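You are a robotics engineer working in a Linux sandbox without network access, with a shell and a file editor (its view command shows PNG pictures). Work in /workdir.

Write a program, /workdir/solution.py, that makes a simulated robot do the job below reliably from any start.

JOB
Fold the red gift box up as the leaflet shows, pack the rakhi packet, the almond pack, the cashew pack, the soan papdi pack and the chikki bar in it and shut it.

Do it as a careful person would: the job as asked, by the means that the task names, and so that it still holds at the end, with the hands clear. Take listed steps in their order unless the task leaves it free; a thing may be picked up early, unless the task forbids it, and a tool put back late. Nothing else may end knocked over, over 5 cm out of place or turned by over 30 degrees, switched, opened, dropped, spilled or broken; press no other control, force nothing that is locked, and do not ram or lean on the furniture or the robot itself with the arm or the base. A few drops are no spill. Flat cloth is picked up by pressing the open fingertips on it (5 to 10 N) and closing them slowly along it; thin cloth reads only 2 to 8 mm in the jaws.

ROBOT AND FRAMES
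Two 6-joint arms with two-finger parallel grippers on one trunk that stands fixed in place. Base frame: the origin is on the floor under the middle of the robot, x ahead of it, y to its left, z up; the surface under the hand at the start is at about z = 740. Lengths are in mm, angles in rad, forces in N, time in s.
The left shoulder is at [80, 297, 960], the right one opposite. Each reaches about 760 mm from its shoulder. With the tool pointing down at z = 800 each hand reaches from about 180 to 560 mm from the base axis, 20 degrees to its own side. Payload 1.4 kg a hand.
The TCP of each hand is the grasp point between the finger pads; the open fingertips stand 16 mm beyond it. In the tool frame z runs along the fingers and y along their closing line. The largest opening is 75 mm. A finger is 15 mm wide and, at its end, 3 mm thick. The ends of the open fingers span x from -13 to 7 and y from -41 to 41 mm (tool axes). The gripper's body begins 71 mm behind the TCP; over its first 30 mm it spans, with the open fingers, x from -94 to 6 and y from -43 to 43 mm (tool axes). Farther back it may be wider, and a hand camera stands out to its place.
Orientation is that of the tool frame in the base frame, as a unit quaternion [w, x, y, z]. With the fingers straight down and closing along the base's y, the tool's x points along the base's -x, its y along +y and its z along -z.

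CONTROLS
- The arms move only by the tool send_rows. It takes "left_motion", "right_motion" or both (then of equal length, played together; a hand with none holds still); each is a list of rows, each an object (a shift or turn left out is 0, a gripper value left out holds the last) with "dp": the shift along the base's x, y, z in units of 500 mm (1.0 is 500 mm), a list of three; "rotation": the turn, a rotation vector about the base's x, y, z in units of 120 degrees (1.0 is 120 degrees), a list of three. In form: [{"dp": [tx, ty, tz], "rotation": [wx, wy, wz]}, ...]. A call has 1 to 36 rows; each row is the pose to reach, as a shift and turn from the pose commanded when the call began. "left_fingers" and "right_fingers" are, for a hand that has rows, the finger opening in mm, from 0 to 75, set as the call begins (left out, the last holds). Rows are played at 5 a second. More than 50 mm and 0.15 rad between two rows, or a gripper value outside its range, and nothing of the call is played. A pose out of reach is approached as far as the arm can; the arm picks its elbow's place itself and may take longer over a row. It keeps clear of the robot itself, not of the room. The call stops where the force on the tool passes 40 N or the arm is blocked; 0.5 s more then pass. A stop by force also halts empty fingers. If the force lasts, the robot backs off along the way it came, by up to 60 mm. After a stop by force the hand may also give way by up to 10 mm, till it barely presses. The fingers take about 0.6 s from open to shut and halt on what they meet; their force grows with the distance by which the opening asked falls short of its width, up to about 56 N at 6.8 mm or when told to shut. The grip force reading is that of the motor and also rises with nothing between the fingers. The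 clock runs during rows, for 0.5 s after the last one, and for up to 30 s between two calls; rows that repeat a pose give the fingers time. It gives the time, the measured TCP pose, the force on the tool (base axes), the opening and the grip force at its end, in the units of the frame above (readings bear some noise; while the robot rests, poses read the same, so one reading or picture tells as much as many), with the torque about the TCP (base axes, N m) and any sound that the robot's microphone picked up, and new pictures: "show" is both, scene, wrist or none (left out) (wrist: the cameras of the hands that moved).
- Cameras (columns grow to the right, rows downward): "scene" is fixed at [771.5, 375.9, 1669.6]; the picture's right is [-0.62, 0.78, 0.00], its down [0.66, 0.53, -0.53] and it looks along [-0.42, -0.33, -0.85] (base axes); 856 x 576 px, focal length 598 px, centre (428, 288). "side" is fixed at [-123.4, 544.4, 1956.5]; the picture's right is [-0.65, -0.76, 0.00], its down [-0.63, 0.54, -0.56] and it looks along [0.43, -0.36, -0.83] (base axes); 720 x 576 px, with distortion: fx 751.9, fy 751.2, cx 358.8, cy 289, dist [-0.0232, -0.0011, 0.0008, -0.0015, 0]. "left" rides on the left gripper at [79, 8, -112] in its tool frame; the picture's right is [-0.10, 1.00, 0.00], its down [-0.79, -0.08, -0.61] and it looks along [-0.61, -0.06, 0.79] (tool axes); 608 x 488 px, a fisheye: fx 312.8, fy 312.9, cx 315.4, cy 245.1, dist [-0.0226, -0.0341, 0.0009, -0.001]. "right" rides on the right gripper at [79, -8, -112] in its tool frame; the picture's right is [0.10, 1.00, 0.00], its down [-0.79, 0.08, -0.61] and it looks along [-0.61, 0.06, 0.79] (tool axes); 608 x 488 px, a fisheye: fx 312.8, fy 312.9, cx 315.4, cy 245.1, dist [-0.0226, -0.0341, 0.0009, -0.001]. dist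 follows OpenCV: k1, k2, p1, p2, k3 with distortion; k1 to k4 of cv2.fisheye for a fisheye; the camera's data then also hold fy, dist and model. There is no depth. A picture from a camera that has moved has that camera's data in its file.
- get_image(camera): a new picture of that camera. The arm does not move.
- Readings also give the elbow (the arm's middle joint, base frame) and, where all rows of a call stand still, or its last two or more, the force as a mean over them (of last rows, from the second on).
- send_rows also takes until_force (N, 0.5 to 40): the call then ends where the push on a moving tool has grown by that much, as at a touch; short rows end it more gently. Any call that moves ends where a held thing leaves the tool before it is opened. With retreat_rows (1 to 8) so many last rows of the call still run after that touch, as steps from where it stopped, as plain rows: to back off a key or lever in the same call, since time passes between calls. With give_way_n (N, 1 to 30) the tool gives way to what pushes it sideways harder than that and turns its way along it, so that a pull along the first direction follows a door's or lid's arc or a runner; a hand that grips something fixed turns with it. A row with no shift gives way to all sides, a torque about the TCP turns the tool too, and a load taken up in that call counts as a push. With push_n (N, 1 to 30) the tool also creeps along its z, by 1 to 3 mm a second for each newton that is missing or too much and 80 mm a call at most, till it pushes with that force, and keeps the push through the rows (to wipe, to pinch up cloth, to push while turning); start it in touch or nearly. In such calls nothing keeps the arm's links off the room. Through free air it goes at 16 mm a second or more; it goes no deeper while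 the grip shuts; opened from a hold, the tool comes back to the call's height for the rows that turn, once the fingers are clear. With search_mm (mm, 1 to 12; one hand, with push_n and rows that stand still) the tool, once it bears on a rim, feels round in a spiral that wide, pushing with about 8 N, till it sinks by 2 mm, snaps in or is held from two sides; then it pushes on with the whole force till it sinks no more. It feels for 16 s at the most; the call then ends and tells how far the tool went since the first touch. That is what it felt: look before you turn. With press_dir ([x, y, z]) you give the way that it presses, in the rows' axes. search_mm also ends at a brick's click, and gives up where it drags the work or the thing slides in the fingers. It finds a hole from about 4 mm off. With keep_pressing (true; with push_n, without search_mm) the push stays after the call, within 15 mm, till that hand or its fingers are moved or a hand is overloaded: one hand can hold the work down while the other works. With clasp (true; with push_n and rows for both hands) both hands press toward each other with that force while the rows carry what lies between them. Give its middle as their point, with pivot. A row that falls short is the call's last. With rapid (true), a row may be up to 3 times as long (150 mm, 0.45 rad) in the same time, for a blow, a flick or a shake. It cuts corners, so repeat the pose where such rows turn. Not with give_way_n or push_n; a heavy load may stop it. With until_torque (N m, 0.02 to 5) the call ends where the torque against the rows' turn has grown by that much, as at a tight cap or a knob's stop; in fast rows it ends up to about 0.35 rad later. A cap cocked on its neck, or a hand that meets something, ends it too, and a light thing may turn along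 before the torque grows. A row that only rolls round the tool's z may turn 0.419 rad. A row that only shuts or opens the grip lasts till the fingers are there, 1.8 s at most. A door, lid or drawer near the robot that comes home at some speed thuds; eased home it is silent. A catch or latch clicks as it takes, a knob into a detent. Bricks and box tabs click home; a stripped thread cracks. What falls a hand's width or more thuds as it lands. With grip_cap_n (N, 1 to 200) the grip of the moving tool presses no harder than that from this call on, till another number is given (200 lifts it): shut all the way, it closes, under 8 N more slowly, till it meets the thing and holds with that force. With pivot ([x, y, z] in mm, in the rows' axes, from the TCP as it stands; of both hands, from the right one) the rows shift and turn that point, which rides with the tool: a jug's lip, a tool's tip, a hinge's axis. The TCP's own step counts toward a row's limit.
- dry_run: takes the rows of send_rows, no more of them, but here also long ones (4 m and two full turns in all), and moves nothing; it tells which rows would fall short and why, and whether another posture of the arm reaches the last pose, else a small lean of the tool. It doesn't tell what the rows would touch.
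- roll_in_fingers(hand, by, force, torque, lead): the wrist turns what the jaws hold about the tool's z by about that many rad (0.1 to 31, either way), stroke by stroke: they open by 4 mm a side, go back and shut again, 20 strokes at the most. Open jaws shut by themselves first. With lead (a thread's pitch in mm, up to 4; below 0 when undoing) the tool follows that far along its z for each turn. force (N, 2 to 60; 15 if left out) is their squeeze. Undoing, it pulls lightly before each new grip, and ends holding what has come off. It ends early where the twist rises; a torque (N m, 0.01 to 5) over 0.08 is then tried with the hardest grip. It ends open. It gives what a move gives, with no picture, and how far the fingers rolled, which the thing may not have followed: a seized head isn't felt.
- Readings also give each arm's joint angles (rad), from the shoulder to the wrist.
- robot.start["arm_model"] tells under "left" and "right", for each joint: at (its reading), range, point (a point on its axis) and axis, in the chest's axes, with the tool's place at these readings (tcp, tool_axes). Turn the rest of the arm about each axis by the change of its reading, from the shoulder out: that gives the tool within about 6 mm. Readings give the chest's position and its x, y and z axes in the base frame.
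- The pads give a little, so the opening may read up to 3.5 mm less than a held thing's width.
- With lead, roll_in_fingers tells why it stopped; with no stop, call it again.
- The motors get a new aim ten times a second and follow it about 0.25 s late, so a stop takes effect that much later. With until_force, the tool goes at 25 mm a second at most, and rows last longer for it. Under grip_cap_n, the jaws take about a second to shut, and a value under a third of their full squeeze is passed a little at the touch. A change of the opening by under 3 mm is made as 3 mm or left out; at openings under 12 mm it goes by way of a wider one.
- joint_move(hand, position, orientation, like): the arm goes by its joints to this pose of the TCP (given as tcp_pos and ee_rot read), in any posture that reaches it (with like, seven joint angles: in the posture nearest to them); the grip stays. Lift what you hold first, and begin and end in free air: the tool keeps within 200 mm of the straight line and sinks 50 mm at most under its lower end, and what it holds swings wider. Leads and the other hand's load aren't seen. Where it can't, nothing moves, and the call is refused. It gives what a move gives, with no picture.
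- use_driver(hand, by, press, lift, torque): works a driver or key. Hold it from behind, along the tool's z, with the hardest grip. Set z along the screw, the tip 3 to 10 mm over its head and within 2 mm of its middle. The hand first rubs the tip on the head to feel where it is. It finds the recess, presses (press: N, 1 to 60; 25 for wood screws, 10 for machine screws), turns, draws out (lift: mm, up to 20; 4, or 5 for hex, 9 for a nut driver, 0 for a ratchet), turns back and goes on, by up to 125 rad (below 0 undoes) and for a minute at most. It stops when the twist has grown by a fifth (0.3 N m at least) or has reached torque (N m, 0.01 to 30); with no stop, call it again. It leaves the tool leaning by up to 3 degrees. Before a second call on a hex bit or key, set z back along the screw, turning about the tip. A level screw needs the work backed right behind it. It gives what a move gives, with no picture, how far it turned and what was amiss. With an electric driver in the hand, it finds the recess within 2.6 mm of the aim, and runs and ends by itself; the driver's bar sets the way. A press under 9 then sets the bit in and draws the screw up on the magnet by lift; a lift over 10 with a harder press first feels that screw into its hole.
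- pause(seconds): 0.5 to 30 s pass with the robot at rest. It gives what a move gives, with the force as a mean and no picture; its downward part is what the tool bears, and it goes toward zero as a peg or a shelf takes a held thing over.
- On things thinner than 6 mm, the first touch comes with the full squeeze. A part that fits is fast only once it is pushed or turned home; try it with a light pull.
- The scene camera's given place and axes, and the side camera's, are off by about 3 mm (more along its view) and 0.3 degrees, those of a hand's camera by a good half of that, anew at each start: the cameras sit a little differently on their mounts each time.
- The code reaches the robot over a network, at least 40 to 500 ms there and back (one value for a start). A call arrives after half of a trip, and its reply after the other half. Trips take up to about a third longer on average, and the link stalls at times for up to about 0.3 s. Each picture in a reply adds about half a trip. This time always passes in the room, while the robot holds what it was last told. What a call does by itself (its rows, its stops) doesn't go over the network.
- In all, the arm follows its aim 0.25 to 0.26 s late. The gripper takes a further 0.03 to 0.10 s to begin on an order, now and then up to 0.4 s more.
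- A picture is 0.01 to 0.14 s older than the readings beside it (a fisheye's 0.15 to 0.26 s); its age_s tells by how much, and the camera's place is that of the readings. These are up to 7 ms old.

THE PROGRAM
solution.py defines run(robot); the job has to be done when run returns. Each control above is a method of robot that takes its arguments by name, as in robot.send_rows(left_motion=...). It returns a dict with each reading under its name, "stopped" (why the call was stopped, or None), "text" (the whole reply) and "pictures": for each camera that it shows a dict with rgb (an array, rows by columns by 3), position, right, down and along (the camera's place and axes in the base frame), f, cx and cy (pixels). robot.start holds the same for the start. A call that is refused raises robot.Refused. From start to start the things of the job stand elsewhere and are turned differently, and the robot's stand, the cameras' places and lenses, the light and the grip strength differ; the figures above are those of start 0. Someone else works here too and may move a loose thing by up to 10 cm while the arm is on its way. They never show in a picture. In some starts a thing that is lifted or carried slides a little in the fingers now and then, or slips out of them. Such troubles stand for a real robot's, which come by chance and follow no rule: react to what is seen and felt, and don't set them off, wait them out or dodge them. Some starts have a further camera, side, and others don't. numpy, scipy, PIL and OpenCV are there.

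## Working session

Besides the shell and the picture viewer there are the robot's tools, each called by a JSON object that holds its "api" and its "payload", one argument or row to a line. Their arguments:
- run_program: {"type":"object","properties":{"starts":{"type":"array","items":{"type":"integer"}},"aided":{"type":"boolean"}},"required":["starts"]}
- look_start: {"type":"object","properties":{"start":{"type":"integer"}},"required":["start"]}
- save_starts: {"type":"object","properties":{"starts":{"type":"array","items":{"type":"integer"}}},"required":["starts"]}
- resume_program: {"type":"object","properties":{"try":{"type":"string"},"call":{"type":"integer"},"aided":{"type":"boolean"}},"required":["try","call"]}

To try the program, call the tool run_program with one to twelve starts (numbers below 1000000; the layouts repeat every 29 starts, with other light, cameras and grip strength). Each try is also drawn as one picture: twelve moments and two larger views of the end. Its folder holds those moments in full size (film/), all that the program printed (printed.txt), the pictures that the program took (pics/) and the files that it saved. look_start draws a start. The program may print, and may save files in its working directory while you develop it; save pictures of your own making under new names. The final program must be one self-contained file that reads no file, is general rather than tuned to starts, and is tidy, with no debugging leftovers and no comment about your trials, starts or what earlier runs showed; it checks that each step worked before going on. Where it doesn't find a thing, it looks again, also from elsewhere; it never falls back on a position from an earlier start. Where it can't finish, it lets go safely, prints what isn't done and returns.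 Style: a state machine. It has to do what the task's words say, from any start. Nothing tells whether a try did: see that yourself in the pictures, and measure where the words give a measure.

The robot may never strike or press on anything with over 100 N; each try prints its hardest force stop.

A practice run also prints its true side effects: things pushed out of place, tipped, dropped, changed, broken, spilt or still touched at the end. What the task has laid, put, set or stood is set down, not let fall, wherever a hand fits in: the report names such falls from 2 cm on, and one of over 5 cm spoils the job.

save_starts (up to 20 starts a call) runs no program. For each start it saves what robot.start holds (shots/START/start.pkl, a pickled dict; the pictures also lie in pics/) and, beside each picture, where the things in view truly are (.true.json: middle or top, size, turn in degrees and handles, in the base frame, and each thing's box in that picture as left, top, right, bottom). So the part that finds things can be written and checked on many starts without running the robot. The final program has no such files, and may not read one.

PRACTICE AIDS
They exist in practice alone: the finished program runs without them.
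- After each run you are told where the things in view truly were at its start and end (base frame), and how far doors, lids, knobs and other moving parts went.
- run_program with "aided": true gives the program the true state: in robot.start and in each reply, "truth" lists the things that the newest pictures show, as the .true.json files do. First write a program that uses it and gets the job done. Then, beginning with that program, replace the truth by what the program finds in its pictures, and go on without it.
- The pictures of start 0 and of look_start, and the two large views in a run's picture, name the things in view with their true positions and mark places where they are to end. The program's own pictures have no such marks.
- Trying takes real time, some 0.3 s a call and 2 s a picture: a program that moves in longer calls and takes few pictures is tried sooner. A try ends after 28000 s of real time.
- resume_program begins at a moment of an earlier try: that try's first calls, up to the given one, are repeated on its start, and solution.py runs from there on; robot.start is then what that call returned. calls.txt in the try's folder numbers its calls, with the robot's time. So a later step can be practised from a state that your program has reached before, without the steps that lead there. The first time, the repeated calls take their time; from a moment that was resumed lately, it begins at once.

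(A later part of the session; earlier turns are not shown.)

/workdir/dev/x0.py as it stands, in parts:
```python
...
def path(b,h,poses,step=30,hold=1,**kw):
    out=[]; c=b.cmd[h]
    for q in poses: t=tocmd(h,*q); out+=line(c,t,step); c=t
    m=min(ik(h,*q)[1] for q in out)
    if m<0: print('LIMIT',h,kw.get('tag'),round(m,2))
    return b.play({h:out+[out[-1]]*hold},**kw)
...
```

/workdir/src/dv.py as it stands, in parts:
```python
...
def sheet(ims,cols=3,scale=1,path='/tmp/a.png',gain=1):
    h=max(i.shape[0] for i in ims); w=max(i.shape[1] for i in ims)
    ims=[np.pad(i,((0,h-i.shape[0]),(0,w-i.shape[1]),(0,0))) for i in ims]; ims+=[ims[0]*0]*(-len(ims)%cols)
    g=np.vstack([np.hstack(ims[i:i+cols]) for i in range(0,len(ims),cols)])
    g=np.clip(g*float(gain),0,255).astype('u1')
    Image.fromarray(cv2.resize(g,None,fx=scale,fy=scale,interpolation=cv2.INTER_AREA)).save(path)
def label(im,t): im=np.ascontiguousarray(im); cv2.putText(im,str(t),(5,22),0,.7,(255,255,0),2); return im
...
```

```bash
cd /workdir; awk '$2>775 && $2<860' runs/070_start1009/calls.txt | tr '\n' ';'; echo; ls runs/070_start1009/pics/*.png | tail -75 | xargs -n1 basename | tr '\n' ' '; cat src/dv.py; cat src/x_dev.py; cat src/b.sh
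```

```text
391 775.7 s send_rows;392 777.6 s send_rows;393 777.8 s get_image;394 778.1 s get_image;395 781.7 s send_rows;396 783.7 s send_rows;397 785.8 s send_rows;398 787.7 s send_rows;399 789.8 s send_rows;400 791.8 s send_rows;401 792.0 s get_image;402 792.3 s get_image;403 797.3 s send_rows;404 800.2 s send_rows;405 801.4 s send_rows;406 802.2 s send_rows;407 804.1 s send_rows;408 806.2 s send_rows;409 807.4 s send_rows;410 809.7 s send_rows;411 810.9 s send_rows;412 812.2 s send_rows;413 813.4 s send_rows;414 814.7 s send_rows;415 817.2 s send_rows;416 818.4 s send_rows;417 820.5 s send_rows;418 822.8 s send_rows;419 825.0 s send_rows;420 827.5 s send_rows;421 829.8 s send_rows;422 832.1 s send_rows;423 832.4 s get_image;424 832.7 s get_image;425 837.6 s send_rows;426 839.7 s send_rows;427 841.8 s send_rows;428 843.8 s send_rows;429 846.0 s send_rows;430 848.0 s send_rows;431 848.3 s get_image;432 848.6 s get_image;433 852.6 s send_rows;434 854.8 s send_rows;435 857.1 s send_rows;436 859.3 s send_rows;
370_right.png 372_right.png 378_right.png 380_scene.png 381_side.png 383_left.png 390_left.png 396_left.png 397_left.png 404_left.png 410_left.png 411_left.png 412_scene.png 413_side.png 419_left.png 420_scene.png 421_side.png 427_left.png 428_left.png 433_left.png 434_scene.png 435_side.png 436_left.png 437_left.png 438_left.png 439_right.png 440_right.png 441_right.png 442_scene.png 443_side.png 445_left.png 458_left.png 459_left.png 460_left.png 461_right.png 462_right.png 463_right.png 464_scene.png 465_side.png 466_left.png 467_left.png 468_left.png 469_right.png 470_right.png 471_right.png 472_scene.png 473_side.png 474_left.png 475_left.png 476_left.png 477_right.png 478_right.png 479_right.png 480_scene.png 481_side.png 482_left.png 483_left.png 484_left.png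 485_right.png 486_right.png 487_right.png 488_scene.png 489_side.png 491_right.png 499_right.png 505_right.png 507_left.png 508_left.png 514_left.png 521_right.png 524_scene.png 525_side.png 526_left.png 527_scene.png 528_side.png # offline helpers
import sys,glob,pickle,time; sys.path.insert(0,'/workdir/src')
from d_track import *
from PIL import Image
np.set_printoptions(precision=1,suppress=True,linewidth=220)
def rundir(n):
    if '_' in str(n): a,b=n.split('_'); return f'/workdir/runs/{int(a):03d}_start{b}'
    return sorted(glob.glob(f'/workdir/runs/{int(n):03d}_*'))[0] if n is not None else sorted(glob.glob('/workdir/runs/*'))[-1]
def load(n=None):
    L=[]
    with open(rundir(n)+'/log.pkl','rb') as f:
        while True:
            try: L.append(pickle.load(f))
            except EOFError: return L
def pic(d,c):
    p=dict(d['pictures'][c])
    if p['rgb'].ndim<3: p['rgb']=cv2.imdecode(p['rgb'],1)
    return p
def sheet(ims,cols=3,scale=1,path='/tmp/a.png',gain=1):
    h=max(i.shape[0] for i in ims); w=max(i.shape[1] for i in ims)
    ims=[np.pad(i,((0,h-i.shape[0]),(0,w-i.shape[1]),(0,0))) for i in ims]; ims+=[ims[0]*0]*(-len(ims)%cols)
    g=np.vstack([np.hstack(ims[i:i+cols]) for i in range(0,len(ims),cols)])
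    g=np.clip(g*float(gain),0,255).astype('u1')
    Image.fromarray(cv2.resize(g,None,fx=scale,fy=scale,interpolation=cv2.INTER_AREA)).save(path)
def label(im,t): im=np.ascontiguousarray(im); cv2.putText(im,str(t),(5,22),0,.7,(255,255,0),2); return im
TN={'front':'front wall','top':'wall top','inner':'inner wall','back':'back wall','lid':'lid','flap':'lid flap'}
for s,w in(('+','right'),('-','left')): TN.update({'side'+s:w+' side','fore'+s:w+' front ear','aft'+s:w+' back ear','wing'+s:w+' lid wing'})
def truth(r): return {x['name'].replace('red gift box ',''):x for x in (r['truth']['things'] if isinstance(r['truth'],dict) else r['truth'])}
def tang(r): t=truth(r); return {k:t[v]['now'] for k,v in TN.items() if v in t and 'now' in t[v]}
def overlay(view,tr=None,scale=1):
    im=cv2.resize(view.rgb,None,fx=scale,fy=scale,interpolation=cv2.INTER_CUBIC)
    if hasattr(view,'fit'):
        panel,px,n,off,found=view.fit
        for p,m,o,f in zip(px,n,off,found): cv2.circle(im,tuple(np.round((p*scale-.5)*16).astype(int)),20,(0,255,0) if f and abs(o)<1.5 else (255,255,0) if f else (0,120,255),-1,cv2.LINE_AA,4)
    return im
import json
def shot(n):
    s=pickle.load(open(f'/workdir/shots/{n}/start.pkl','rb')); T={}
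    for f in glob.glob(f'/workdir/shots/{n}/pics/*.true.json'): T.update({t['name']:t for t in json.load(open(f))['things']})
    return s,T
def ortho(view,x0=100,x1=900,y0=-750,y1=650,res=2,z=740):
    X_,Y_=np.meshgrid(np.arange(x1,x0,-res),np.arange(y1,y0,-res),indexing='ij'); px=view.project(np.stack([X_,Y_,0*X_+z],-1).astype(float))
    return (view.sample(px)*view.shows(px,1)[...,None]).astype('u1')
import pickle,time,os,io
np.set_printoptions(precision=1,suppress=True,linewidth=220,legacy='1.25')
RIG=None; N=[0]
TN={'front':'front wall','top':'wall top','inner':'inner wall','back':'back wall','lid':'lid','flap':'lid flap'}
for s_,w_ in(('+','right'),('-','left')): TN.update({'side'+s_:w_+' side','fore'+s_:w_+' front ear','aft'+s_:w_+' back ear','wing'+s_:w_+' lid wing'})
def log(*a):
    with open('out.txt','a') as f: print(N[0],*a,file=f)
def truth(r): return {x['name'].replace('red gift box ',''):x for x in (r['truth']['things'] if isinstance(r['truth'],dict) else r['truth'])} if 'truth' in r else {}
def tang(r): t=truth(r); return {k:t[v]['now'] for k,v in TN.items() if v in t and 'now' in t[v]}
def astr(A): return ' '.join(f'{k}={v:.0f}' for k,v in A.items() if abs(v)>1.5)
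def tpose(t): return frame(t['centre'],about(Z,rad(t['yaw'])))
def perr(p):
    t=truth(RIG.reply).get(p.name); m=90 if p.size[0]==p.size[1] else 180
    return t and f"err {p.pose[:3,3]-t['centre']} {(deg(heading_of(p.pose))-t['yaw']+m/2)%m-m/2:.0f} tilt {t['tilt']}"
def record(rig,order,r):
    N[0]+=1
    d={k:v for k,v in rig.reply.items() if k not in('pictures','arm_model')}
    d['pictures']={c:{**p,'rgb':cv2.imencode('.jpg',p['rgb'],[cv2.IMWRITE_JPEG_QUALITY,97,cv2.IMWRITE_JPEG_SAMPLING_FACTOR,cv2.IMWRITE_JPEG_SAMPLING_FACTOR_444])[1]} for c,p in (r.get('pictures') or {}).items()}
    d['n']=N[0]; d['tag']=''; d['kw']={k:v for k,v in order.items() if 'motion' not in k}
    if d['pictures']: d['state']=rig.tracker.snapshot(); d['packs']={k:(p.pose,p.size) for k,p in rig.packs.items()}; d['furniture']=dict(rig.furniture)
    with open('log.pkl','ab') as f: pickle.dump(d,f)
    for l in r.get('text','').split('\n'):
        if any(w in l.lower() for w in('click','thud','sound','crack','left the','slid')): log('HEARD',l[:150])
def seen(rig,view):
    A=tang(rig.reply); t=rig.tracker; b=truth(rig.reply).get('red gift box')
    if hasattr(view,'logged') or not rig.tracking: return
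    view.logged=1
    bad=' '.join(f'{k}={deg(t.angles[k]):.0f}/{v:.0f}' for k,v in A.items() if abs(deg(t.angles[k])-v)>3.5)
    log('see',view.name,f'{view.found}/{view.expected}','LOW' if agreement([view])<.68 else '',b and (t.x[:2]-b['centre'][:2]),b and round(deg(wrap(t.x[2]-rad(b['yaw']))),1),bad)
def held(packer,arm,pack):
    pose,sh=packer.finder.fit_pack(pack,RIG.views[-1:]); t=truth(RIG.reply).get(pack.name); R=arm.pose[:3,:3].T
    log('  held fit',R@(pose[:3,3]-pack.pose[:3,3]),round(sh,2),'true',t and R@(t['centre']-pack.pose[:3,3]),t and t['tilt'])
def placed(packer,pack,plan): log('PLACED',pack.name,pack.pose[:3,3],'off',pack.pose[:3,3]-plan.at(plan.spot)[:3,3],'seat',pack.seat is not None and pack.seat[:3,3],perr(pack))
def note(tag,name,a,b=None):
    r=RIG.reply
    if isinstance(a,Plan):
        f=lambda p:f"{p.arm.hand} score {p.score:.2f} at {local(RIG.tracker.box,p.at(p.poses[1])[:3,3]).round()} z {p.at(p.poses[1])[:3,2].round(2).tolist()} x {p.at(p.poses[1])[:3,0].round(1).tolist()}"
        log(f"t={r['time_s']:.0f}",tag.upper(),name,f(a),'' if b is None else f'| {f(b)} gap {b.gap:.0f}')
    else:
        H=RIG.origin(name) if b is not None else RIG.tracker.box; b=TIP if b is None else b
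        bx=truth(r).get('red gift box',{})
        log(' ',tag,local(H,place(a.pose,b)),'aim',local(H,place(a.goal,b)),'w',a.opening,'g',a.squeeze,'F',(H[:3,:3].T@a.force).round(),'tr %.0f %.2f'%apart(a.sent,read_pose(a.hand,r)),astr({k:v for k,v in tang(r).items() if name in NAMES and k in family(name)+lineage(name) or name=='front' and k[:4] in('side','fore')}),bx.get('centre',''),bx.get('yaw',''),perr(RIG.packs[name]) if name in RIG.packs else '')
class Pk(pickle.Pickler):
    def persistent_id(s,o):
        if o is RIG.robot: return 'robot'
        if o is RIG.views: return 'views'
        if isinstance(o,State): return 'S'+o.name
        if isinstance(o,type) and globals().get(o.__name__) is o and o.__module__==__name__: return 'C'+o.__name__
class Up(pickle.Unpickler):
    def persistent_load(s,i): return s.robot if i=='robot' else [] if i=='views' else State[i[1:]] if i[0]=='S' else globals()[i[1:]]
def passing(job,state):
    if state is State.CLEAR or state is State.RECOVER:
        RIG.reply={k:v for k,v in RIG.reply.items() if k!='pictures'}
        if not os.path.exists(f'ck_{N[0]}.pkl'):
            with open(f'ck_{N[0]}.pkl','wb') as f: Pk(f).dump((job,state))
            t=job.tracker; log('CK',job.stage.name,t.x[:2].round(),round(deg(wrap(t.x[2]))),astr({k:deg(v) for k,v in t.angles.items()}))
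    if state is State.RECOVER and job.tries['recover']>=STOP_RECOVER: return State.WITHDRAW
    if state.name==UNTIL: return State.WITHDRAW
    if UNTIL=='ONE' and job.tries['tuck in the front']>=1: return State.WITHDRAW
    return state
def run(robot):
    global RIG
    FROM=FROMS.get(os.getcwd().split('start')[-1])
    if FROM:
        with open(f'/workdir/runs/{FROM[0]}/ck_{FROM[1]}.pkl','rb') as f: u=Up(f); u.robot=robot; job,state=u.load()
        N[0]=int(FROM[1]); RIG=job.rig; STOP_RECOVER_=job.tries['recover']=0
    else:
        job=Job(robot); RIG=job.rig; state=State.SURVEY; N[0]=-1; record(RIG,{},robot.start)
    job.run(state)
    log('END',job.stage.name,'t',RIG.reply['time_s'],dict(job.tries))
#!/bin/bash
# ./b.sh UNTIL [run:call ...]     (R = recoveries allowed)
cd /workdir/src; u=$1; shift; { echo -n "FROMS={"; for a in "$@"; do r=${a%:*}; c=${a#*:}; ls ../runs/$r/ck_$c.pkl >&2; echo -n "'${r##*start}':('$r','$c'),"; done; echo "}"; } > /tmp/cfg.py; echo "UNTIL='$u'; STOP_RECOVER=${R:-3}" >> /tmp/cfg.py; ./build.sh /tmp/cfg.py $X
```

```bash
cd /workdir/src; cat > /tmp/v.py <<'E'
import sys; sys.path.insert(0,'/workdir/src')
from dv import *
d=sys.argv[1]; ims=[]
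for n in sys.argv[2:]:
    f=glob.glob(f'/workdir/runs/{d}/pics/{int(n):03d}_*.png')[0]
    im=np.array(Image.open(f).convert('RGB'))
    if im.shape[1]>700: im=cv2.resize(im,None,fx=608/im.shape[1],fy=608/im.shape[1],interpolation=cv2.INTER_AREA)
    ims.append(label(im,f.split('/')[-1][:-4]))
sheet(ims,3,0.85,gain=1.3)
E
python3 /tmp/v.py 070_start1009 419 420 427 428 433 434 436 437 445; cat j_see.py
```

```text
from i_pack import *  #DEV
# ---------------------------------------------------------------- finding things

# Two sets of places to look from: x, y outward, z and the tilt ahead.
LOOKOUTS = (((380, 110, 980, 12), (420, 330, 1010, 28), (320, 300, 950, -10)),
            ((340, 130, 950, -5), (430, 160, 1010, 30), (390, 330, 980, 10)))
# The hue of each pack (degrees, against the table's colour): middle, spread; least and most saturation.
HUES = {"rakhi packet": (80, 12, 0.3, 2), "soan papdi pack": (140, 35, 0.1, 2), "chikki bar": (48, 16, 0.45, 2),
        "almond pack": (22, 20, 0.12, 0.55)}
# The leaflet's board, and spots (along, up) on its red pictures and on the white between them.
BOARD, BOARD_LEAN = np.array([420.0, 297]), rad(28)
PICTURES = [(a, 222) for a in range(-162, 163, 81)] + [(a, 134) for a in range(-81, 163, 81)]
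PICTURES += [(a + b, 45 + c) for a in (-101, 101) for b, c in ((-18, 0), (18, 0), (0, 18), (0, -18))]
BLANKS = [(a, b) for a in range(-162, 163, 81) for b in (183, 275)] + [(a, 45) for a in (-180, -40, 20, 185)]
BLANKS += [(-162, 134), (-140, 90), (140, 95)]


def ground(xs, ys, step, z=TABLE):
    """A level grid of points."""
    return np.stack(np.meshgrid(np.arange(*xs, step), np.arange(*ys, step), [z], indexing="ij"), -1)[:, :, 0]


def lattice(*spans):
    """All combinations of offsets, each from minus its span to plus its span in so many steps."""
    return np.array(list(product(*(np.linspace(-span, span, count) if count > 1 else [0] for span, count in spans))))


def ramp(value, low, high):
    return np.clip((value - low) / (high - low), 0, 1)


def stencil(polygons, heading, step):
    """A square mask of the polygons, turned about its middle."""
    radius = int(max(norm(polygon).max() for polygon in polygons) / step) + 1
    mask = np.zeros((2 * radius + 1,) * 2, "u1")
    for polygon in polygons:
        corners = (polygon @ about(Z, heading)[:2, :2].T)[:, ::-1] / step + radius
        cv2.fillPoly(mask, [np.round(corners * 16).astype("i4")], 1, shift=4)
    return mask.astype("f4")


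def best_matches(evidence, grid, headings, kernel):
    """For each heading the place (x, y, z, heading) where its kernel answers most, and that answer."""
    places, answers = [], []
    for heading in headings:
        answer = cv2.filter2D(evidence.astype("f4"), -1, kernel(heading), borderType=cv2.BORDER_CONSTANT)
        places.append([*grid.reshape(-1, 3)[answer.argmax()], heading])
        answers.append(answer.max())
    return np.array(places), np.array(answers)


def card_evidence(colour):
    """Plus one for red card, minus one for anything else that is not black."""
    return np.where(redness(colour) > 0.3, 1.0, -1.0 * (colour.max(-1) > 55))


def fold_trials(name):
    """Angles to try for a crease: alone, and along with those of the creases that spring back with it."""
    low = -60 if name[:-1] in ("fore", "aft") else 0
    trials = [{name: angle} for angle in rad(np.arange(low, 121, 5))]
    if "side" in name:
        trials += [{name: angle, **dict.fromkeys(family(name)[1:], 0.0)} for angle in rad(np.arange(0, 71, 5))]
    beyond = {"front": ("top", "inner"), "back": ("lid",)}.get(name)
    for angle, next_angle in product(rad(np.arange(0, 101, 10)), repeat=2) if beyond else ():
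        trials.append({name: angle, **dict.fromkeys(beyond, next_angle)})
    return trials


def pack_evidence(name, tones):
    """How much each cell of a map of tones looks like the pack's top."""
    if name in HUES:
        hue, spread, least, most = HUES[name]
        off, saturation = abs(deg(np.arctan2(tones[..., 1], tones[..., 0])) - hue), norm(tones[..., :2])
        saturated = ramp(saturation, least / 2, least) * ramp(saturation, most + 0.2, most)
        return ramp(off, spread + 5, spread - 5) * saturated
    soft = cv2.GaussianBlur(tones, (0, 0), 2)
    print_contrast = cv2.GaussianBlur(abs(tones - soft)[..., 2], (0, 0), 1.5)
    return ramp(print_contrast, 0.025, 0.08) * ramp(norm(soft[..., :2]), 0.25, 0.15) * ramp(soft[..., 2], -0.7, -0.35)


class Finder:
    """Finds the carton, its folds, the packs and the furniture in pictures."""

    def __init__(self, rig):
        self.rig, self.tracker, self.white = rig, rig.tracker, {}

    def look_around(self, lookouts):
        views = []
        for arm, (x, y, z, tilt) in product(self.rig.arms, lookouts):
            arm.travel(frame([x, y * SIDE[arm.hand], z], DOWN @ about(Y, -rad(tilt))), 75, rest=1, look=True)
            views.append(self.rig.views[-1])
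        return views + self.rig.snap()

    def refit(self, views):
        for view in sorted(views, key=lambda view: view.name in HANDS):
            self.rig.see(view)
        return agreement(views)

    def find_carton(self, views):
        """Looks for the carton, folded as it is thought to be, all over the table."""
        grid, before = ground((100, 900), (-700, 700), 6), self.tracker.snapshot()
        evidence = sum(card_evidence(view.colours(grid)) * ~self.rig.hidden(view, grid) for view in views)
        frames = panel_frames(np.eye(4), self.tracker.angles)
        outlines = [place(T, PANELS[name].rim)[:, :2] for name, T in frames.items()]
        headings = rad(np.arange(0, 360, 4))
        places, answers = best_matches(evidence, grid, headings, lambda heading: stencil(outlines, heading, 6))
        fits = [(sum(view.found for view in views), before)] if self.rig.tracking else []
        for _ in range(2):  # the blank's two ends look much alike
            x, y, _, heading = places[answers.argmax()]
            answers[abs(wrap(headings - heading)) < 0.8] = -np.inf
            self.tracker.restore(before)
            self.tracker.assume([0, 1, 2], [x, y, heading], [12, 12, 0.06])
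            self.refit(views)
            fits.append((sum(view.found for view in views), self.tracker.snapshot()))
        log("find_carton", [f[0] for f in fits])  #DEV
        self.tracker.restore(max(fits, key=lambda fit: fit[0])[1])
        self.refit(views)

    def silhouette(self, view):
        """A function that tells how many square mm of red a set of panel frames explains in the view."""
        height, width = view.rgb.shape[:2]
        pixels = ground((1.5, width), (1.5, height), 3)[..., :2].swapaxes(0, 1)
        rays = view.rays(pixels)
        points = view.eye + rays * ((view.eye[2] - TABLE) / np.maximum(-rays[..., 2:], 0.15))
        evidence = card_evidence(view.sample(pixels)) * ~self.rig.hidden(view, points)
        distance = np.minimum(norm(points - view.eye), norm(self.tracker.box[:3, 3] - view.eye) + 200)
        evidence *= (3 * distance / view.focal[0]) ** 2

        def explained(frames):
            mask = np.zeros(evidence.shape, "u1")
            for name, T in frames.items():
                corners = view.project(place(T, PANELS[name].rim)) / 3 - 0.5
                cv2.fillPoly(mask, [np.round(corners * 16).astype("i4")], 1, shift=4)
            return evidence[mask > 0].sum()

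        return explained

    def scan_folds(self, views, names):
        """Tries all angles of these creases against the views' silhouettes; returns those that are not as thought."""
        views, changed = [self.silhouette(view) for view in views], {}
        for name in names:
            angles = {**self.tracker.angles, **changed}
            trials = [{name: angles[name]}, *fold_trials(name)]
            gains = np.array([sum(explained(self.tracker.frames(**{**changed, **trial})) for explained in views)
                              for trial in trials])
            off = np.array([max(abs(angle - angles[crease]) for crease, angle in trial.items()) for trial in trials])
            area = sum(4 * PANELS[member].half[:2].prod() for member in family(name))
            gains = (gains - gains[0]) / area - 0.03 * off
            log("  scan", name, round(deg(angles[name])), "->", astr({k: deg(v) for k, v in trials[gains.argmax()].items()}), round(gains.max(), 3))  #DEV
            if gains.max() > 0.12 and off[gains.argmax()] > rad(8):
                changed.update(trials[gains.argmax()])
        return changed

    def check_folds(self, views, names):
        """Corrects those of the creases that stand otherwise than thought; tells whether the views then agree."""
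        changed = self.scan_folds(views, names)
        if changed:
            self.tracker.loosen(2)
            for name, angle in changed.items():
                self.tracker.assume_fold(name, angle, rad(6))
            self.refit(views)
        return agreement(views) > 0.66

    def tones(self, view, points):
        """Colours against the table's, as logarithms: red over green, green over blue, and brightness."""
        c = np.log((view.colours(points) + 8) / (self.white[view.name] + 8))
        return np.stack([c[..., 0] - c[..., 1], c[..., 1] - c[..., 2], c.mean(-1)], -1)

    def learn_white(self, views):
        grid, samples = ground((360, 620), (-380, 600), 12), {}
        for view in views:
            colours = view.colours(grid)[~self.rig.hidden(view, grid)]
            samples.setdefault(view.name, []).extend([*colours[redness(colours) < 0.2], (130, 130, 120)])
        self.white = {name: np.median(rows, 0).astype("f4") for name, rows in samples.items()}

    def table_border(self, views, grid):
        """The row of the grid at which the table's colour ends all along, and how clearly it does."""
        profile = np.zeros(len(grid) - 2)
        for view in views:
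            tones = self.tones(view, grid) * (3, 3, 1)
            tones[self.rig.hidden(view, grid) | (tones[..., 0] > 0.5)] = np.nan
            steps = np.ma.masked_invalid(tones[2:] - tones[:-2])
            step = norm(np.ma.median(steps, 1).filled(0)) * ramp(steps[..., 0].count(1), 8, 30)
            profile += ramp(step, 0.06, 0.4)
        return grid[profile.argmax() + 1, 0], profile.max() - np.median(profile)

    def find_table(self, views):
        """Finds the table's near edge, and the wall at its right end."""
        edge, clearness = self.table_border(views, ground((120, 420), (-400, 600), 4))
        log("table", edge[0], round(clearness, 2))  #DEV
        self.rig.table_edge = edge[0] if clearness > 1.5 else SHELF[0][0, 3] + SHELF[1][0]  # else it is under the shelf
        foot, clearness = self.table_border(views, ground((self.rig.table_edge, 720), (-760, -380), 4).swapaxes(0, 1))
        log("wall", foot[1], round(clearness, 2))  #DEV
        if clearness > 0.6:
            self.rig.furniture["wall"] = frame([500, foot[1] - 192, 1000]), np.array([700, 200, 700])

    def find_leaflet(self, views):
        spots = np.array([(up * np.sin(BOARD_LEAN), a, up * np.cos(BOARD_LEAN)) for a, up in PICTURES + BLANKS])
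        weights = np.r_[np.ones(len(PICTURES)), -np.ones(len(BLANKS))] / len(PICTURES)
        best = np.array([780, 0, TABLE, 0])
        for offsets in (lattice((260, 27), (500, 46), (0, 1), (0.8, 11)), lattice((20, 9), (20, 9), (0, 1), (0.16, 9))):
            points = place(level_poses(best + offsets)[:, None], spots)
            answers = sum((ramp(redness(view.colours(points)), 0.08, 0.2) * view.shows(view.project(points))) @ weights
                          for view in views)
            answers *= box_gap((best + offsets)[:, None, :3], 0, panel_boxes(self.tracker.frames(), NAMES)) > 20
            best = best + offsets[answers.argmax()]
        log("leaflet", best[:2], deg(best[3]), round(answers.max(), 2))  #DEV
        if answers.max() > 0.9:
            middle = frame(np.zeros(3), about(Y, BOARD_LEAN), (-20, 0, -BOARD[1] / 2))
            self.rig.furniture["leaflet"] = level_poses(best) @ middle, np.array([26, *(BOARD / 2 + 6)])

    def fit_pack(self, pack, views, turn=0.2):
        """Fits the pack's edges to the views near where it is thought to be; returns its pose and their sharpness."""
        spots, normals, frames = *pack.edges(), self.tracker.frames()
        best = np.append(pack.pose[:3, 3], heading_of(pack.pose))
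        points, sights = place(pack.pose, spots), []
        for view in views:
            shown = ~self.rig.hidden(view, points, [pack.name])
            shown &= (spots[:, 2] > 0) | ((normals @ local(pack.pose, view.eye)) > norm(pack.size))
            shown &= card_depth(frames, view.eye, unit(points - view.eye)) > norm(points - view.eye) - 12
            if shown[spots[:, 2] > 0].mean() > 0.55:
                sights.append((view, shown, norm(best[:3] - view.eye) / view.focal[0]))
        if not sights:
            return pack.pose, 0.0
        for reach, count, heights, turn in ((16, 9, 1, turn), (4, 7, 5, 0.08), (1.5, 5, 5, 0.025)):
            places = best + lattice((reach, count), (reach, count), (reach, heights), (turn, max(int(turn / 0.08), 5)))
            poses, total, weight = level_poses(places)[:, None], 0, 0
            for view, shown, pixel in sights:
                across = normals[shown] * max(reach / 5, 0.8 * pixel)
                inside, outside = (np.log(view.colours(place(poses, spots[shown] + s * across)) + 8) for s in (-1, 1))
                contrast = norm(inside - outside)
                total, weight = total + (contrast / (contrast + 0.25)).sum(1) / pixel, weight + shown.sum() / pixel
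            sharpness = total / weight - 0.001 * (places[:, 2] - pack.pose[2, 3]) ** 2
            best = places[sharpness.argmax()]
        return level_poses(best), sharpness.max()

    def find_packs(self, views, names):
        """Looks for these packs all over the table; those that are not found are no longer known."""
        known = {name: self.rig.packs.pop(name, None) or Pack(name, None) for name in names}
        grid = ground((self.rig.table_edge - 30, 900), (-650, 750), 3, TABLE + 19)
        sights = [(self.tones(view, grid), ~self.rig.hidden(view, grid)) for view in views]
        for name in sorted(names, key=lambda name: [*HUES, name].index(name)):
            evidence = sum(pack_evidence(name, tones) * shown for tones, shown in sights)
            evidence /= np.maximum(sum(shown for _, shown in sights), min(len(views), 2))
            evidence *= box_gap(grid[..., None, :], 0, self.rig.solids(NAMES)) > 6
            corners = np.array([(-1, -1), (1, -1), (1, 1), (-1, 1)]) * SIZES[name][:2] / 2

            def kernel(heading):
                outer = stencil([corners + 12 * np.sign(corners)], heading, 3)
                inner = cv2.erode(outer, cv2.getStructuringElement(cv2.MORPH_ELLIPSE, (9, 9)), borderValue=0)
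                return inner / inner.sum() - 0.6 * (outer - inner) / (outer - inner).sum()

            places, answers = best_matches(evidence, grid, rad(np.arange(0, 180, 12)), kernel)
            pack = known[name]
            pack.seat, pack.pose = None, level_poses(places[answers.argmax()] - (0, 0, pack.size[2] / 2, 0))
            pack.pose, sharpness = self.fit_pack(pack, views, np.pi / 2)
            pack.dev = answers.max(), sharpness  #DEV
            log("find_pack", name, pack.pose[:3, 3], round(answers.max(), 2), round(sharpness, 2))  #DEV
            if answers.max() > 0.2 and sharpness > 0.36:
                self.rig.packs[name] = pack

    def confirm(self, pack, views):
        """Finds the pack where it is thought to be, or else anywhere; tells whether it was found."""
        for least, more in ((0.5, list), (0.44, self.rig.snap)):
            views = views + more()
            pose, sharpness = self.fit_pack(pack, views)
            log("  confirm", pack.name, pose[:3, 3] - pack.pose[:3, 3], round(sharpness, 2))  #DEV
            if sharpness > least:
                pack.pose = pose
                return True
        self.find_packs(views, [pack.name])
        return pack.name in self.rig.packs

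    def check_packs(self, views):
        """Looks again for the loose packs whose places the views show empty."""
        gone = [pack.name for pack in self.rig.loose_packs() if 0 < self.fit_pack(pack, views)[1] < 0.33]
        if gone:
            log("gone", gone)  #DEV
            self.find_packs(views, gone)
```

View /tmp/a.png

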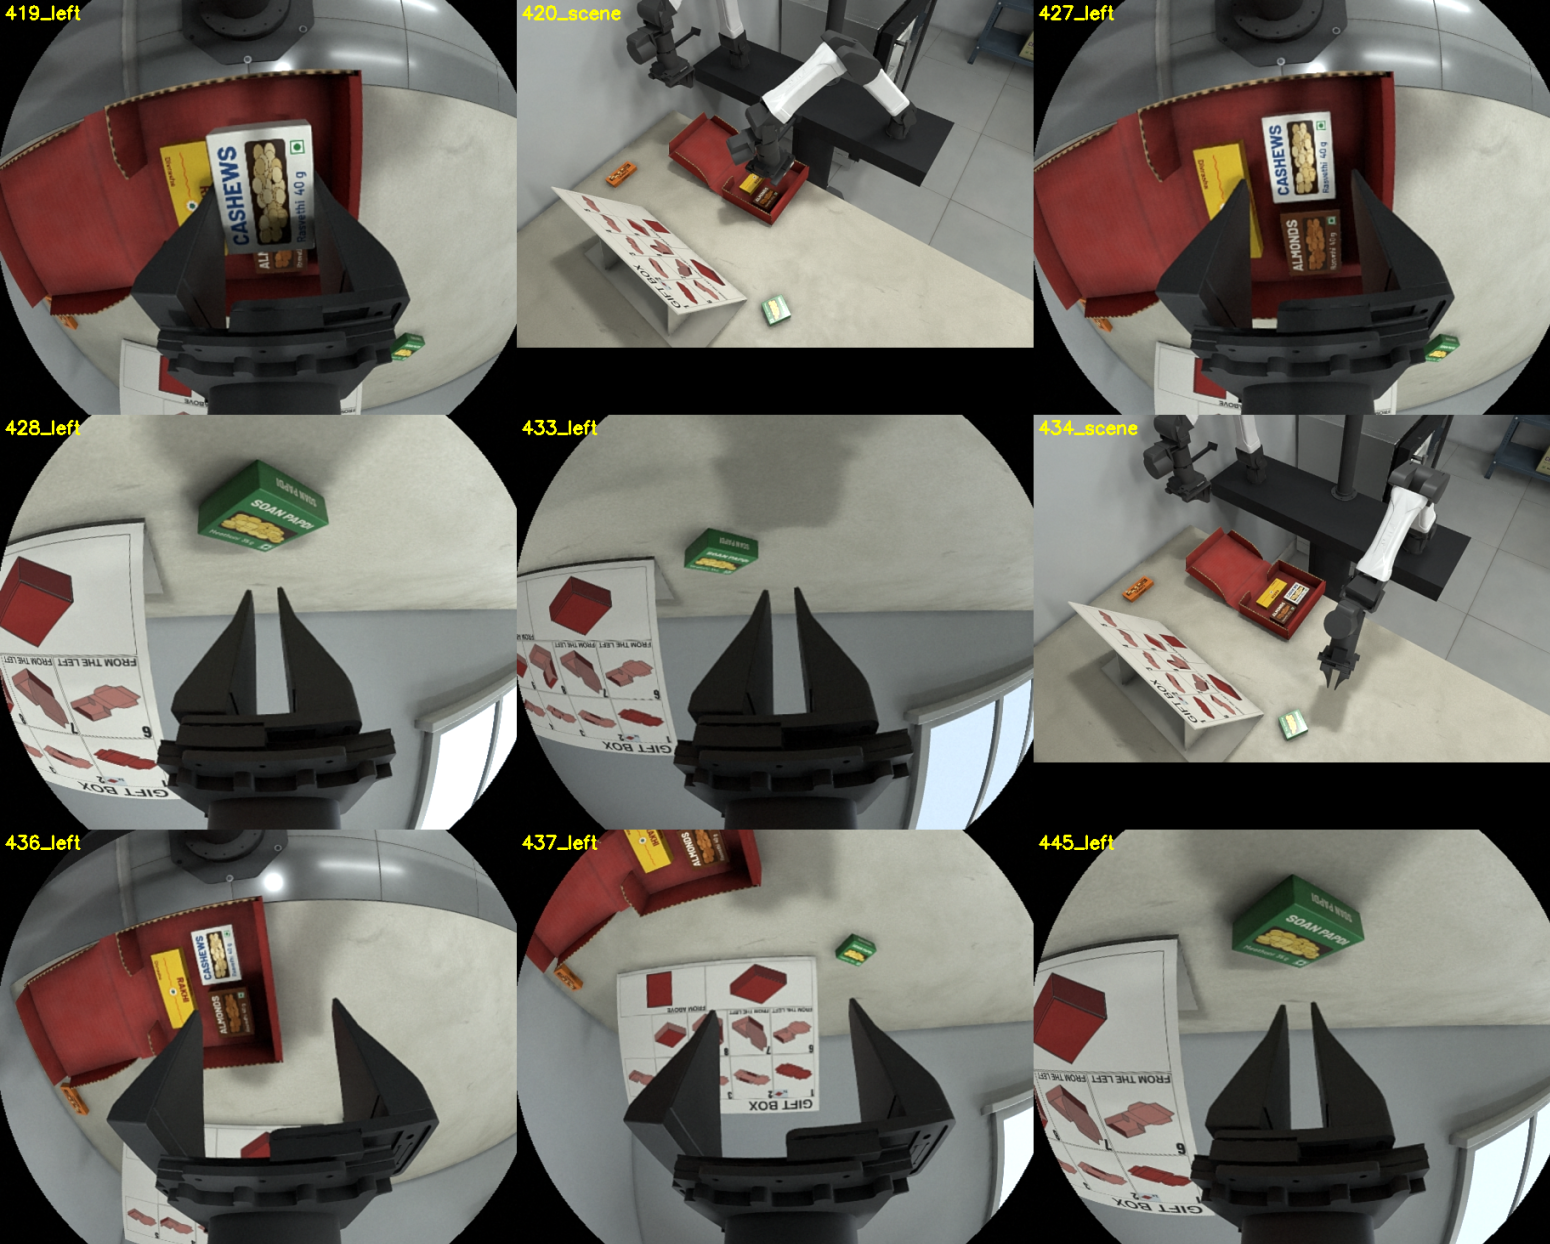

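```bash
cd /workdir/src; python3 /tmp/v.py 070_start1009 458 459 464 465 ; sed -n 395,425p ../runs/070_start1009/calls.txt | tr '\n' ';'; echo; cat f_plan.py; grep -h "drawn\|DRAW" ../runs/06*/out.txt | cut -c1-220 | tail -50
```

```text
395 781.7 s send_rows;396 783.7 s send_rows;397 785.8 s send_rows;398 787.7 s send_rows;399 789.8 s send_rows;400 791.8 s send_rows;401 792.0 s get_image;402 792.3 s get_image;403 797.3 s send_rows;404 800.2 s send_rows;405 801.4 s send_rows;406 802.2 s send_rows;407 804.1 s send_rows;408 806.2 s send_rows;409 807.4 s send_rows;410 809.7 s send_rows;411 810.9 s send_rows;412 812.2 s send_rows;413 813.4 s send_rows;414 814.7 s send_rows;415 817.2 s send_rows;416 818.4 s send_rows;417 820.5 s send_rows;418 822.8 s send_rows;419 825.0 s send_rows;420 827.5 s send_rows;421 829.8 s send_rows;422 832.1 s send_rows;423 832.4 s get_image;424 832.7 s get_image;425 837.6 s send_rows;
from e_arms import *  #DEV
# ---------------------------------------------------------------- planning a step


class Way:
    """Key poses of a hand, the first clear of the work; the tool point that works, a cost and further details."""

    def __init__(self, poses, tip, cost=0.0, **details):
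        self.poses, self.tip, self.cost = np.array(poses), tip, cost
        self.__dict__.update(details)


class Step:
    """The ways to do a step, in the frame that is named as its origin.

    touches: what the hand may come near; helper: the other hand's step; force: the push down at the second key pose;
    support: how far from the table's edge the work must stay; swept: boxes that moving card passes through.
    """

    def __init__(self, title, origin, ways, opening, touches=(), helper=None, force=0, support=-np.inf, swept=()):
        self.title, self.origin, self.ways, self.opening, self.touches = title, origin, ways, opening, touches
        self.helper, self.force, self.support, self.swept = helper, force, support, swept
        self.poses, self.tips, self.costs = (np.array([getattr(w, k) for w in ways]) for k in ("poses", "tip", "cost"))


class Plan:
    """A way, given to an arm."""

    def __init__(self, arm, step, way, score, told):
        self.arm, self.step, self.opening, self.score, self.told = arm, step, step.opening, score, told
        self.__dict__.update(way.__dict__)

    def at(self, poses):
        return self.arm.rig.origin(self.step.origin) @ np.array(poses)

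    def hover(self):
        return self.at(self.poses[0])


def lowest_corner(R, across=0.0):
    """The point of a fingertip that is lowest when the tool has these axes."""
    return np.array([0.5 - 5.5 * np.clip(R[2, 0] / 0.15, -1, 1), across, 16])


def upright_axes(headings, tilts):
    return [about(Z, a) @ DOWN @ about(Y, b) for a in rad(headings) for b in rad(tilts)]


def hold_step(spots, force, swept=(), path=np.eye(4)[None]):
    """Pressing the card down at one of the spots (x, y, cost), while the carton goes along a path of poses."""
    ways = []
    for R, (x, y, cost) in product(upright_axes(np.arange(0, 360, 20), [-30, -15, 12, 28]), spots):
        tip = lowest_corner(R)
        hover, down = frame([(x, y, CARD + 55), (x, y, CARD)], R, tip)
        ways.append(Way([hover, *(path @ down), *(path[1:][-1:] @ hover)], tip, cost))
    return Step("hold the card down", "box", ways, 50, force=force, support=22, swept=swept)


class Planner:
    """Finds which hand can do a step, and how, and brings the hands there."""

    def __init__(self, rig):
        self.rig, self.tracker, self.arms = rig, rig.tracker, rig.arms

    def rank(self, step, arm):
        """The arm's plans that are within its reach and touch nothing else, the best first."""
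        origin = self.rig.origin(step.origin)
        poses = origin @ step.poses
        q, margin = self.tracker.joints(arm.hand, poses)
        offset, strain = load_offset(arm.hand, q[:, 1], -Z * step.force, step.tips)
        margin = np.minimum(margin.min(1), np.minimum(q[:, 1] + offset - LOW, HIGH - q[:, 1] - offset).min(1))
        inland = place(poses[:, 1:], step.tips[:, None])[..., 0].min(1) - self.rig.table_edge
        i = np.flatnonzero((margin > 0.02) & (strain < 1.2) & (inland > step.support))
        boxes = self.rig.solids(step.touches) + [(origin @ T, half) for T, half in step.swept]
        room = arm.room(poses[i], step.opening, boxes, tips=not set(step.touches) & set(NAMES)).min(1)
        told = chain(arm.hand, q[i, 1] + offset[i])[0]  # the robot keeps its command clear of itself
        body = arm.room(told, step.opening, [SHELF], table=0)
        score = 4 * np.minimum(margin[i], 0.25) + np.minimum(room, 14) / 14 - step.costs[i] - strain[i]
        score -= 0.08 * norm(q[i, 0] - arm.aim) + np.maximum(14 - body, 0) / 4
        return [Plan(arm, step, step.ways[i[k]], score[k], told[k]) for k in np.argsort(-score) if room[k] > 2]

    def choose(self, step):
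        """The best plan for the step and the helping hand's plan that goes with it; or None."""
        pairs = []
        for arm in self.arms:
            plans = self.rank(step, arm)[:12]
            if not step.helper:
                pairs += [(plan.score, plan, None) for plan in plans[:1]]
                continue
            helps = self.rank(step.helper, arm.other) if plans else []
            scores = np.array([help.score for help in helps])
            poses = np.array([[*help.at(help.poses), help.told] for help in helps])
            found = 0
            for plan in plans if helps else ():
                gap = arm.other.gap_to(poses, step.helper.opening, arm.balls(plan.at(plan.poses), step.opening)).min(1)
                score = plan.score + scores + np.minimum(gap, 40) / 12 - 99 * (gap < 10)
                if gap.max() >= 10:
                    pairs.append((score.max(), plan, helps[score.argmax()]))
                    helps[score.argmax()].gap = gap[score.argmax()]  #DEV
                    found += 1
                if found == 3:
                    break
        return max(pairs, key=lambda pair: pair[0])[1:] if pairs else None

    def require(self, step):
        pair = self.choose(step)
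        if pair is None:
            raise OutOfReach(step)
        return pair

    def take_up(self, step):
        """Brings the hands over their work, and one that holds the card down onto it; returns their plans."""
        pair = plan, helper = self.require(step)
        arm, other = plan.arm, plan.arm.other
        note(step.title, "", plan, helper)  #DEV
        arm.regain()
        other.regain()
        if not helper:
            if arm.gap_to(plan.at(plan.poses), plan.opening, other.balls()).min() < 30:
                other.park()
            arm.travel(plan.hover(), plan.opening, rest=1, look=True)
            self.rig.verify()
            return pair
        first, second = helper, plan
        if other.gap_to(helper.hover(), 75, arm.balls()) < arm.gap_to(plan.hover(), 75, other.balls()):
            first, second = plan, helper
        first.arm.travel(first.hover(), first.opening)
        nodes = second.arm.route(second.hover(), 75)
        if nodes is None:
            first.arm.park()
            second.arm.travel(second.hover(), second.opening)
            second, nodes = first, first.arm.route(first.hover(), 75)
        if nodes is None:
            raise Trouble("the arms are in each other's way")
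        second.arm.follow(nodes, rest=1, fingers=second.opening, look=True)
        self.rig.verify()
        if helper.step.force:
            self.press(helper)
        return pair

    def press(self, plan):
        down, force = plan.at(plan.poses[1]), plan.step.force
        plan.arm.glide([shifted(down, Z * 12), down, down], [NO_FORCE, NO_FORCE, -Z * force], plan.tip, 15, rest=0)
        log("  press", plan.arm.hand, force, plan.arm.force)  #DEV
        if plan.arm.force[2] < force * 0.6 - 7:
            raise Trouble("the pressing hand does not bear on the card")

    def let_go(self, plan, **how):
        arm = plan.arm
        arm.glide([arm.goal, shifted(arm.goal, Z * 10), shifted(arm.goal, Z * 60)], tip=plan.tip, **{"rest": 0, **how})


class OutOfReach(Trouble):
    def __init__(self, step):
        super().__init__("the hands cannot get there to " + step.title)
        self.step = step


342   drawn [ 45.5 101.9   9. ] aim [ 45.3 100.3  10. ] w 13.5 g 0.0 F [ 0. -4.  6.] tr 61 0.19  [387.0, 46.0, 741.0] -178.0 err [ 90.1 -76.4  -2. ] -1 tilt 0
440 END WITHDRAW t 913.8 {'find the box': 1, 'look': 1, 'move the chikki bar aside': 1, 'slide the carton within reach': 0, 'pry up the inner': 1, 'pry up the wing+': 1, 'pry up the side+': 1, 'fold the side+': 1, 'pry u
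479 END WITHDRAW t 891.8 {'find the box': 1, 'look': 2, 'move the soan papdi pack aside': 1, 'move the cashew pack aside': 1, 'move the chikki bar aside': 1, 'slide the carton within reach': 0, 'pry up the inner': 1, 'pr
20 t=50 DRAW THE CHIKKI BAR NEARER  right score 1.22 at [-141.  418.   32.] z [0.69, -0.2, -0.69] x [-0.7, 0.2, -0.7] 
27   drawn [ 18.1 114.1   3. ] aim [ 16.1 108.8   8.5] w 13.6 g 0.0 F [-1. -1.  4.] tr 55 0.18  [505.0, 153.0, 741.0] -175.0 err [101.7  39.4   0.5] 0 tilt 0
387 t=837 DRAW THE CASHEW PACK NEARER  left score -3.87 at [-367. -372.   36.] z [0.87, 0.0, -0.5] x [-0.0, 1.0, -0.0] 
395   drawn [-109.   -28.3    6.6] aim [-105.9  -29.8   10. ] w 13.9 g 0.1 F [2. 1. 3.] tr 47 0.14  [401.0, 45.0, 741.0] -180.0 err [92.8 76.6  0.2] -0 tilt 0
398 t=856 DRAW THE CASHEW PACK NEARER  left score 1.39 at [-279. -295.   38.] z [0.67, 0.19, -0.72] x [-0.3, 1.0, -0.0] 
402   drawn [111.1  -8.1   5. ] aim [109.7  -7.6  10. ] w 13.6 g 0.1 F [-4.  1.  5.] tr 54 0.17  [401.0, 45.0, 741.0] -180.0 err [111.5  38.7   0.5] -0 tilt 0
419 t=896 DRAW THE SOAN PAPDI PACK NEARER  left score 1.89 at [-264. -370.   39.] z [0.67, -0.19, -0.72] x [-0.3, -1.0, -0.0] 
425   drawn [64.3 92.9  6.3] aim [63.3 89.9 10. ] w 13.6 g 0.1 F [-2. -2.  4.] tr 46 0.15  [401.0, 45.0, 741.0] -180.0 err [119.7   6.3  -0.2] 1 tilt 0
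484 END WITHDRAW t 1019.5 {'find the box': 1, 'look': 1, 'move the rakhi packet aside': 1, 'move the chikki bar aside': 2, 'slide the carton within reach': 0, 'pry up the inner': 1, 'pry up the wing+': 1, 'pry up the sid
345 t=750 DRAW THE RAKHI PACKET NEARER  left score 0.85 at [-330. -190.   35.] z [0.67, -0.19, -0.72] x [0.3, 1.0, -0.0] 
352   drawn [-77.8  80.    4.8] aim [-75.   80.5   8.5] w 14.0 g 0.0 F [ 3. -3.  3.] tr 54 0.17  [390.0, 48.0, 741.0] -178.0 err [ 97.3 -36.4   1. ] 2 tilt 0
455 END WITHDRAW t 955.0 {'find the box': 1, 'look': 1, 'move the cashew pack aside': 1, 'move the almond pack aside': 1, 'slide the carton within reach': 0, 'pry up the inner': 1, 'pry up the wing+': 1, 'pry up the side
8 t=13 DRAW THE CHIKKI BAR NEARER  right score -0.07 at [ 31. 424.  35.] z [0.17, 0.0, -0.98] x [-1.0, 0.0, -0.2] 
9 t=28 DRAW THE CHIKKI BAR NEARER  right score 2.29 at [ 63. 421.  33.] z [0.17, 0.0, -0.98] x [-1.0, -0.0, -0.2] 
12 t=30 DRAW THE CHIKKI BAR NEARER  right score 2.43 at [121. 409.  33.] z [0.17, 0.05, -0.98] x [-0.9, -0.3, -0.2] 
16   drawn [-6.5 49.6  7.6] aim [-3.7 39.8  8.5] w 14.2 g 0.0 F [-1. -2.  5.] tr 29 0.10  [408.0, 62.0, 742.0] -170.0 err [ 51.2 -20.2  -1.8] 1 tilt 0
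428 END WITHDRAW t 825.8 {'find the box': 1, 'look': 1, 'move the chikki bar aside': 4, 'slide the carton within reach': 0, 'pry up the inner': 1, 'pry up the wing+': 1, 'pry up the side+': 1, 'fold the side+': 1, 'pry u
512 END WITHDRAW t 1118.8 {'find the box': 1, 'look': 1, 'move the chikki bar aside': 1, 'move the cashew pack aside': 1, 'move the almond pack aside': 2, 'move the soan papdi pack aside': 1, 'slide the carton within rea
397 t=784 DRAW THE CASHEW PACK NEARER  left score 0.57 at [-335. -141.   37.] z [0.67, -0.19, -0.72] x [-0.3, -1.0, -0.0] 
404   drawn [ 52.8 -97.9   4.9] aim [ 52.4 -96.7  10. ] w 13.5 g 0.1 F [-3.  2.  4.] tr 51 0.15  [388.0, 53.0, 741.0] -176.0 err [ 89.2 -80.7   1.8] -0 tilt 0
476 END WITHDRAW t 913.8 {'find the box': 1, 'look': 2, 'move the rakhi packet aside': 1, 'move the soan papdi pack aside': 1, 'slide the carton within reach': 0, 'pry up the inner': 1, 'pry up the wing+': 1, 'pry up the
9 t=16 DRAW THE CHIKKI BAR NEARER  right score 2.64 at [-323.  361.   34.] z [0.41, 0.12, -0.91] x [-0.9, -0.2, -0.4] 
13   drawn [-59.9 100.7   4.9] aim [-54.5  95.5   8.5] w 13.6 g 0.0 F [ 1. -3.  7.] tr 46 0.15  [480.0, 141.0, 741.0] 149.0 err [116.2 -42.8   1.2] 0 tilt 0
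388 t=773 DRAW THE SOAN PAPDI PACK NEARER  left score 1.45 at [-320. -284.   39.] z [0.67, -0.19, -0.72] x [-0.3, -1.0, -0.0] 
392   drawn [108.4  29.5   5.6] aim [106.6  27.2  10. ] w 13.6 g 0.0 F [-3. -2.  6.] tr 54 0.18  [387.0, 50.0, 741.0] -178.0 err [118.4   1.    0.2] -0 tilt 0
451 END WITHDRAW t 889.9 {'find the box': 1, 'look': 1, 'move the chikki bar aside': 2, 'move the almond pack aside': 1, 'slide the carton within reach': 0, 'pry up the inner': 1, 'pry up the wing+': 1, 'pry up the side+
421 END WITHDRAW t 810.3 {'find the box': 1, 'look': 1, 'move the chikki bar aside': 1, 'slide the carton within reach': 0, 'pry up the inner': 2, 'pry up the wing+': 1, 'pry up the side+': 1, 'fold the side+': 1, 'pry u
441 END WITHDRAW t 848.6 {'find the box': 1, 'look': 2, 'move the rakhi packet aside': 1, 'recover': 1, 'slide the carton within reach': 0, 'pry up the inner': 1, 'pry up the wing+': 1, 'pry up the side+': 1, 'fold the s
433 t=993 DRAW THE CHIKKI BAR NEARER  right score 2.03 at [-239.  494.   33.] z [0.59, -0.17, -0.79] x [-0.8, 0.2, -0.6] 
440   drawn [ -1.8 118.5   4.1] aim [ -1.9 110.    8.5] w 13.7 g 0.0 F [ 1. -3.  4.] tr 52 0.16  [403.0, 44.0, 741.0] -178.0 err [112.9 -42.    0.5] -0 tilt 0
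485 END WITHDRAW t 1104.6 {'find the box': 1, 'look': 1, 'move the rakhi packet aside': 1, 'move the cashew pack aside': 1, 'slide the carton within reach': 0, 'pry up the inner': 1, 'pry up the wing+': 1, 'pry up the si
354 t=694 DRAW THE ALMOND PACK NEARER  left score 1.80 at [-262. -356.   37.] z [0.59, 0.17, -0.79] x [-0.8, -0.2, -0.6] 
359   drawn [-47.4  97.2   9.8] aim [-50.7  97.6  10. ] w 14.2 g 0.0 F [ 2. -4.  6.] tr 64 0.20  [402.0, 49.0, 741.0] -179.0 err [110.2 -40.9  -1.2] -0 tilt 0
393 t=755 DRAW THE SOAN PAPDI PACK NEARER  left score 1.27 at [-306. -243.   37.] z [0.67, -0.19, -0.72] x [-0.3, -1.0, -0.0] 
394 t=761 DRAW THE SOAN PAPDI PACK NEARER  left score 1.33 at [-309. -254.   39.] z [0.69, -0.0, -0.72] x [-0.0, -1.0, -0.0] 
399   drawn [-114.2    5.7    5.4] aim [-109.7    7.4   10. ] w 13.0 g 0.1 F [2. 1. 4.] tr 52 0.15  [402.0, 49.0, 741.0] -179.0 err [112.  -40.    1.5] -0 tilt 0
458 END WITHDRAW t 867.5 {'find the box': 1, 'look': 1, 'move the chikki bar aside': 1, 'slide the carton within reach': 0, 'pry up the inner': 1, 'pry up the wing+': 1, 'pry up the side+': 1, 'fold the side+': 1, 'pry u
472 END WITHDRAW t 846.9 {'find the box': 1, 'look': 1, 'move the chikki bar aside': 1, 'move the almond pack aside': 2, 'move the cashew pack aside': 1, 'move the soan papdi pack aside': 1, 'slide the carton within reac
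451 END WITHDRAW t 991.4 {'find the box': 1, 'look': 1, 'move the almond pack aside': 1, 'slide the carton within reach': 0, 'pry up the inner': 1, 'pry up the wing+': 1, 'pry up the side+': 1, 'fold the side+': 1, 'pry 
476 END WITHDRAW t 1023.5 {'find the box': 1, 'look': 4, 'move the soan papdi pack aside': 1, 'slide the carton within reach': 0, 'pry up the inner': 1, 'pry up the wing+': 1, 'pry up the side+': 1, 'fold the side+': 1, 
456 END WITHDRAW t 1047.7 {'find the box': 1, 'look': 2, 'move the almond pack aside': 1, 'move the chikki bar aside': 1, 'slide the carton within reach': 0, 'pry up the inner': 1, 'pry up the wing+': 1, 'pry up the side
407 t=964 DRAW THE CASHEW PACK NEARER  left score 0.77 at [-281. -104.   34.] z [0.69, 0.2, -0.69] x [-0.7, -0.2, -0.7] 
415   drawn [ 55.  101.9   6.9] aim [53.3 96.2 10. ] w 14.0 g 0.0 F [-1. -3.  6.] tr 55 0.17  [380.0, 49.0, 741.0] -176.0 err [ 76.6 -66.4  -0.2] -1 tilt 0
418 t=984 DRAW THE CASHEW PACK NEARER  left score 2.44 at [-228. -162.   37.] z [0.41, 0.12, -0.91] x [-0.9, -0.2, -0.4] 
426   drawn [ 55.5 101.8   6.9] aim [55.  95.2 10. ] w 14.0 g 0.0 F [-1. -3.  6.] tr 45 0.14  [380.0, 49.0, 741.0] -176.0 err [ 95.2 -78.2  -0.2] 0 tilt 0
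503 END WITHDRAW t 1158.0 {'find the box': 1, 'look': 2, 'move the almond pack aside': 1, 'move the soan papdi pack aside': 1, 'move the rakhi packet aside': 1, 'slide the carton within reach': 0, 'pry up the inner': 1, 
462 END WITHDRAW t 923.5 {'find the box': 1, 'look': 1, 'move the cashew pack aside': 1, 'move the soan papdi pack aside': 1, 'move the rakhi packet aside': 1, 'slide the carton within reach': 0, 'pry up the inner': 1, '
```

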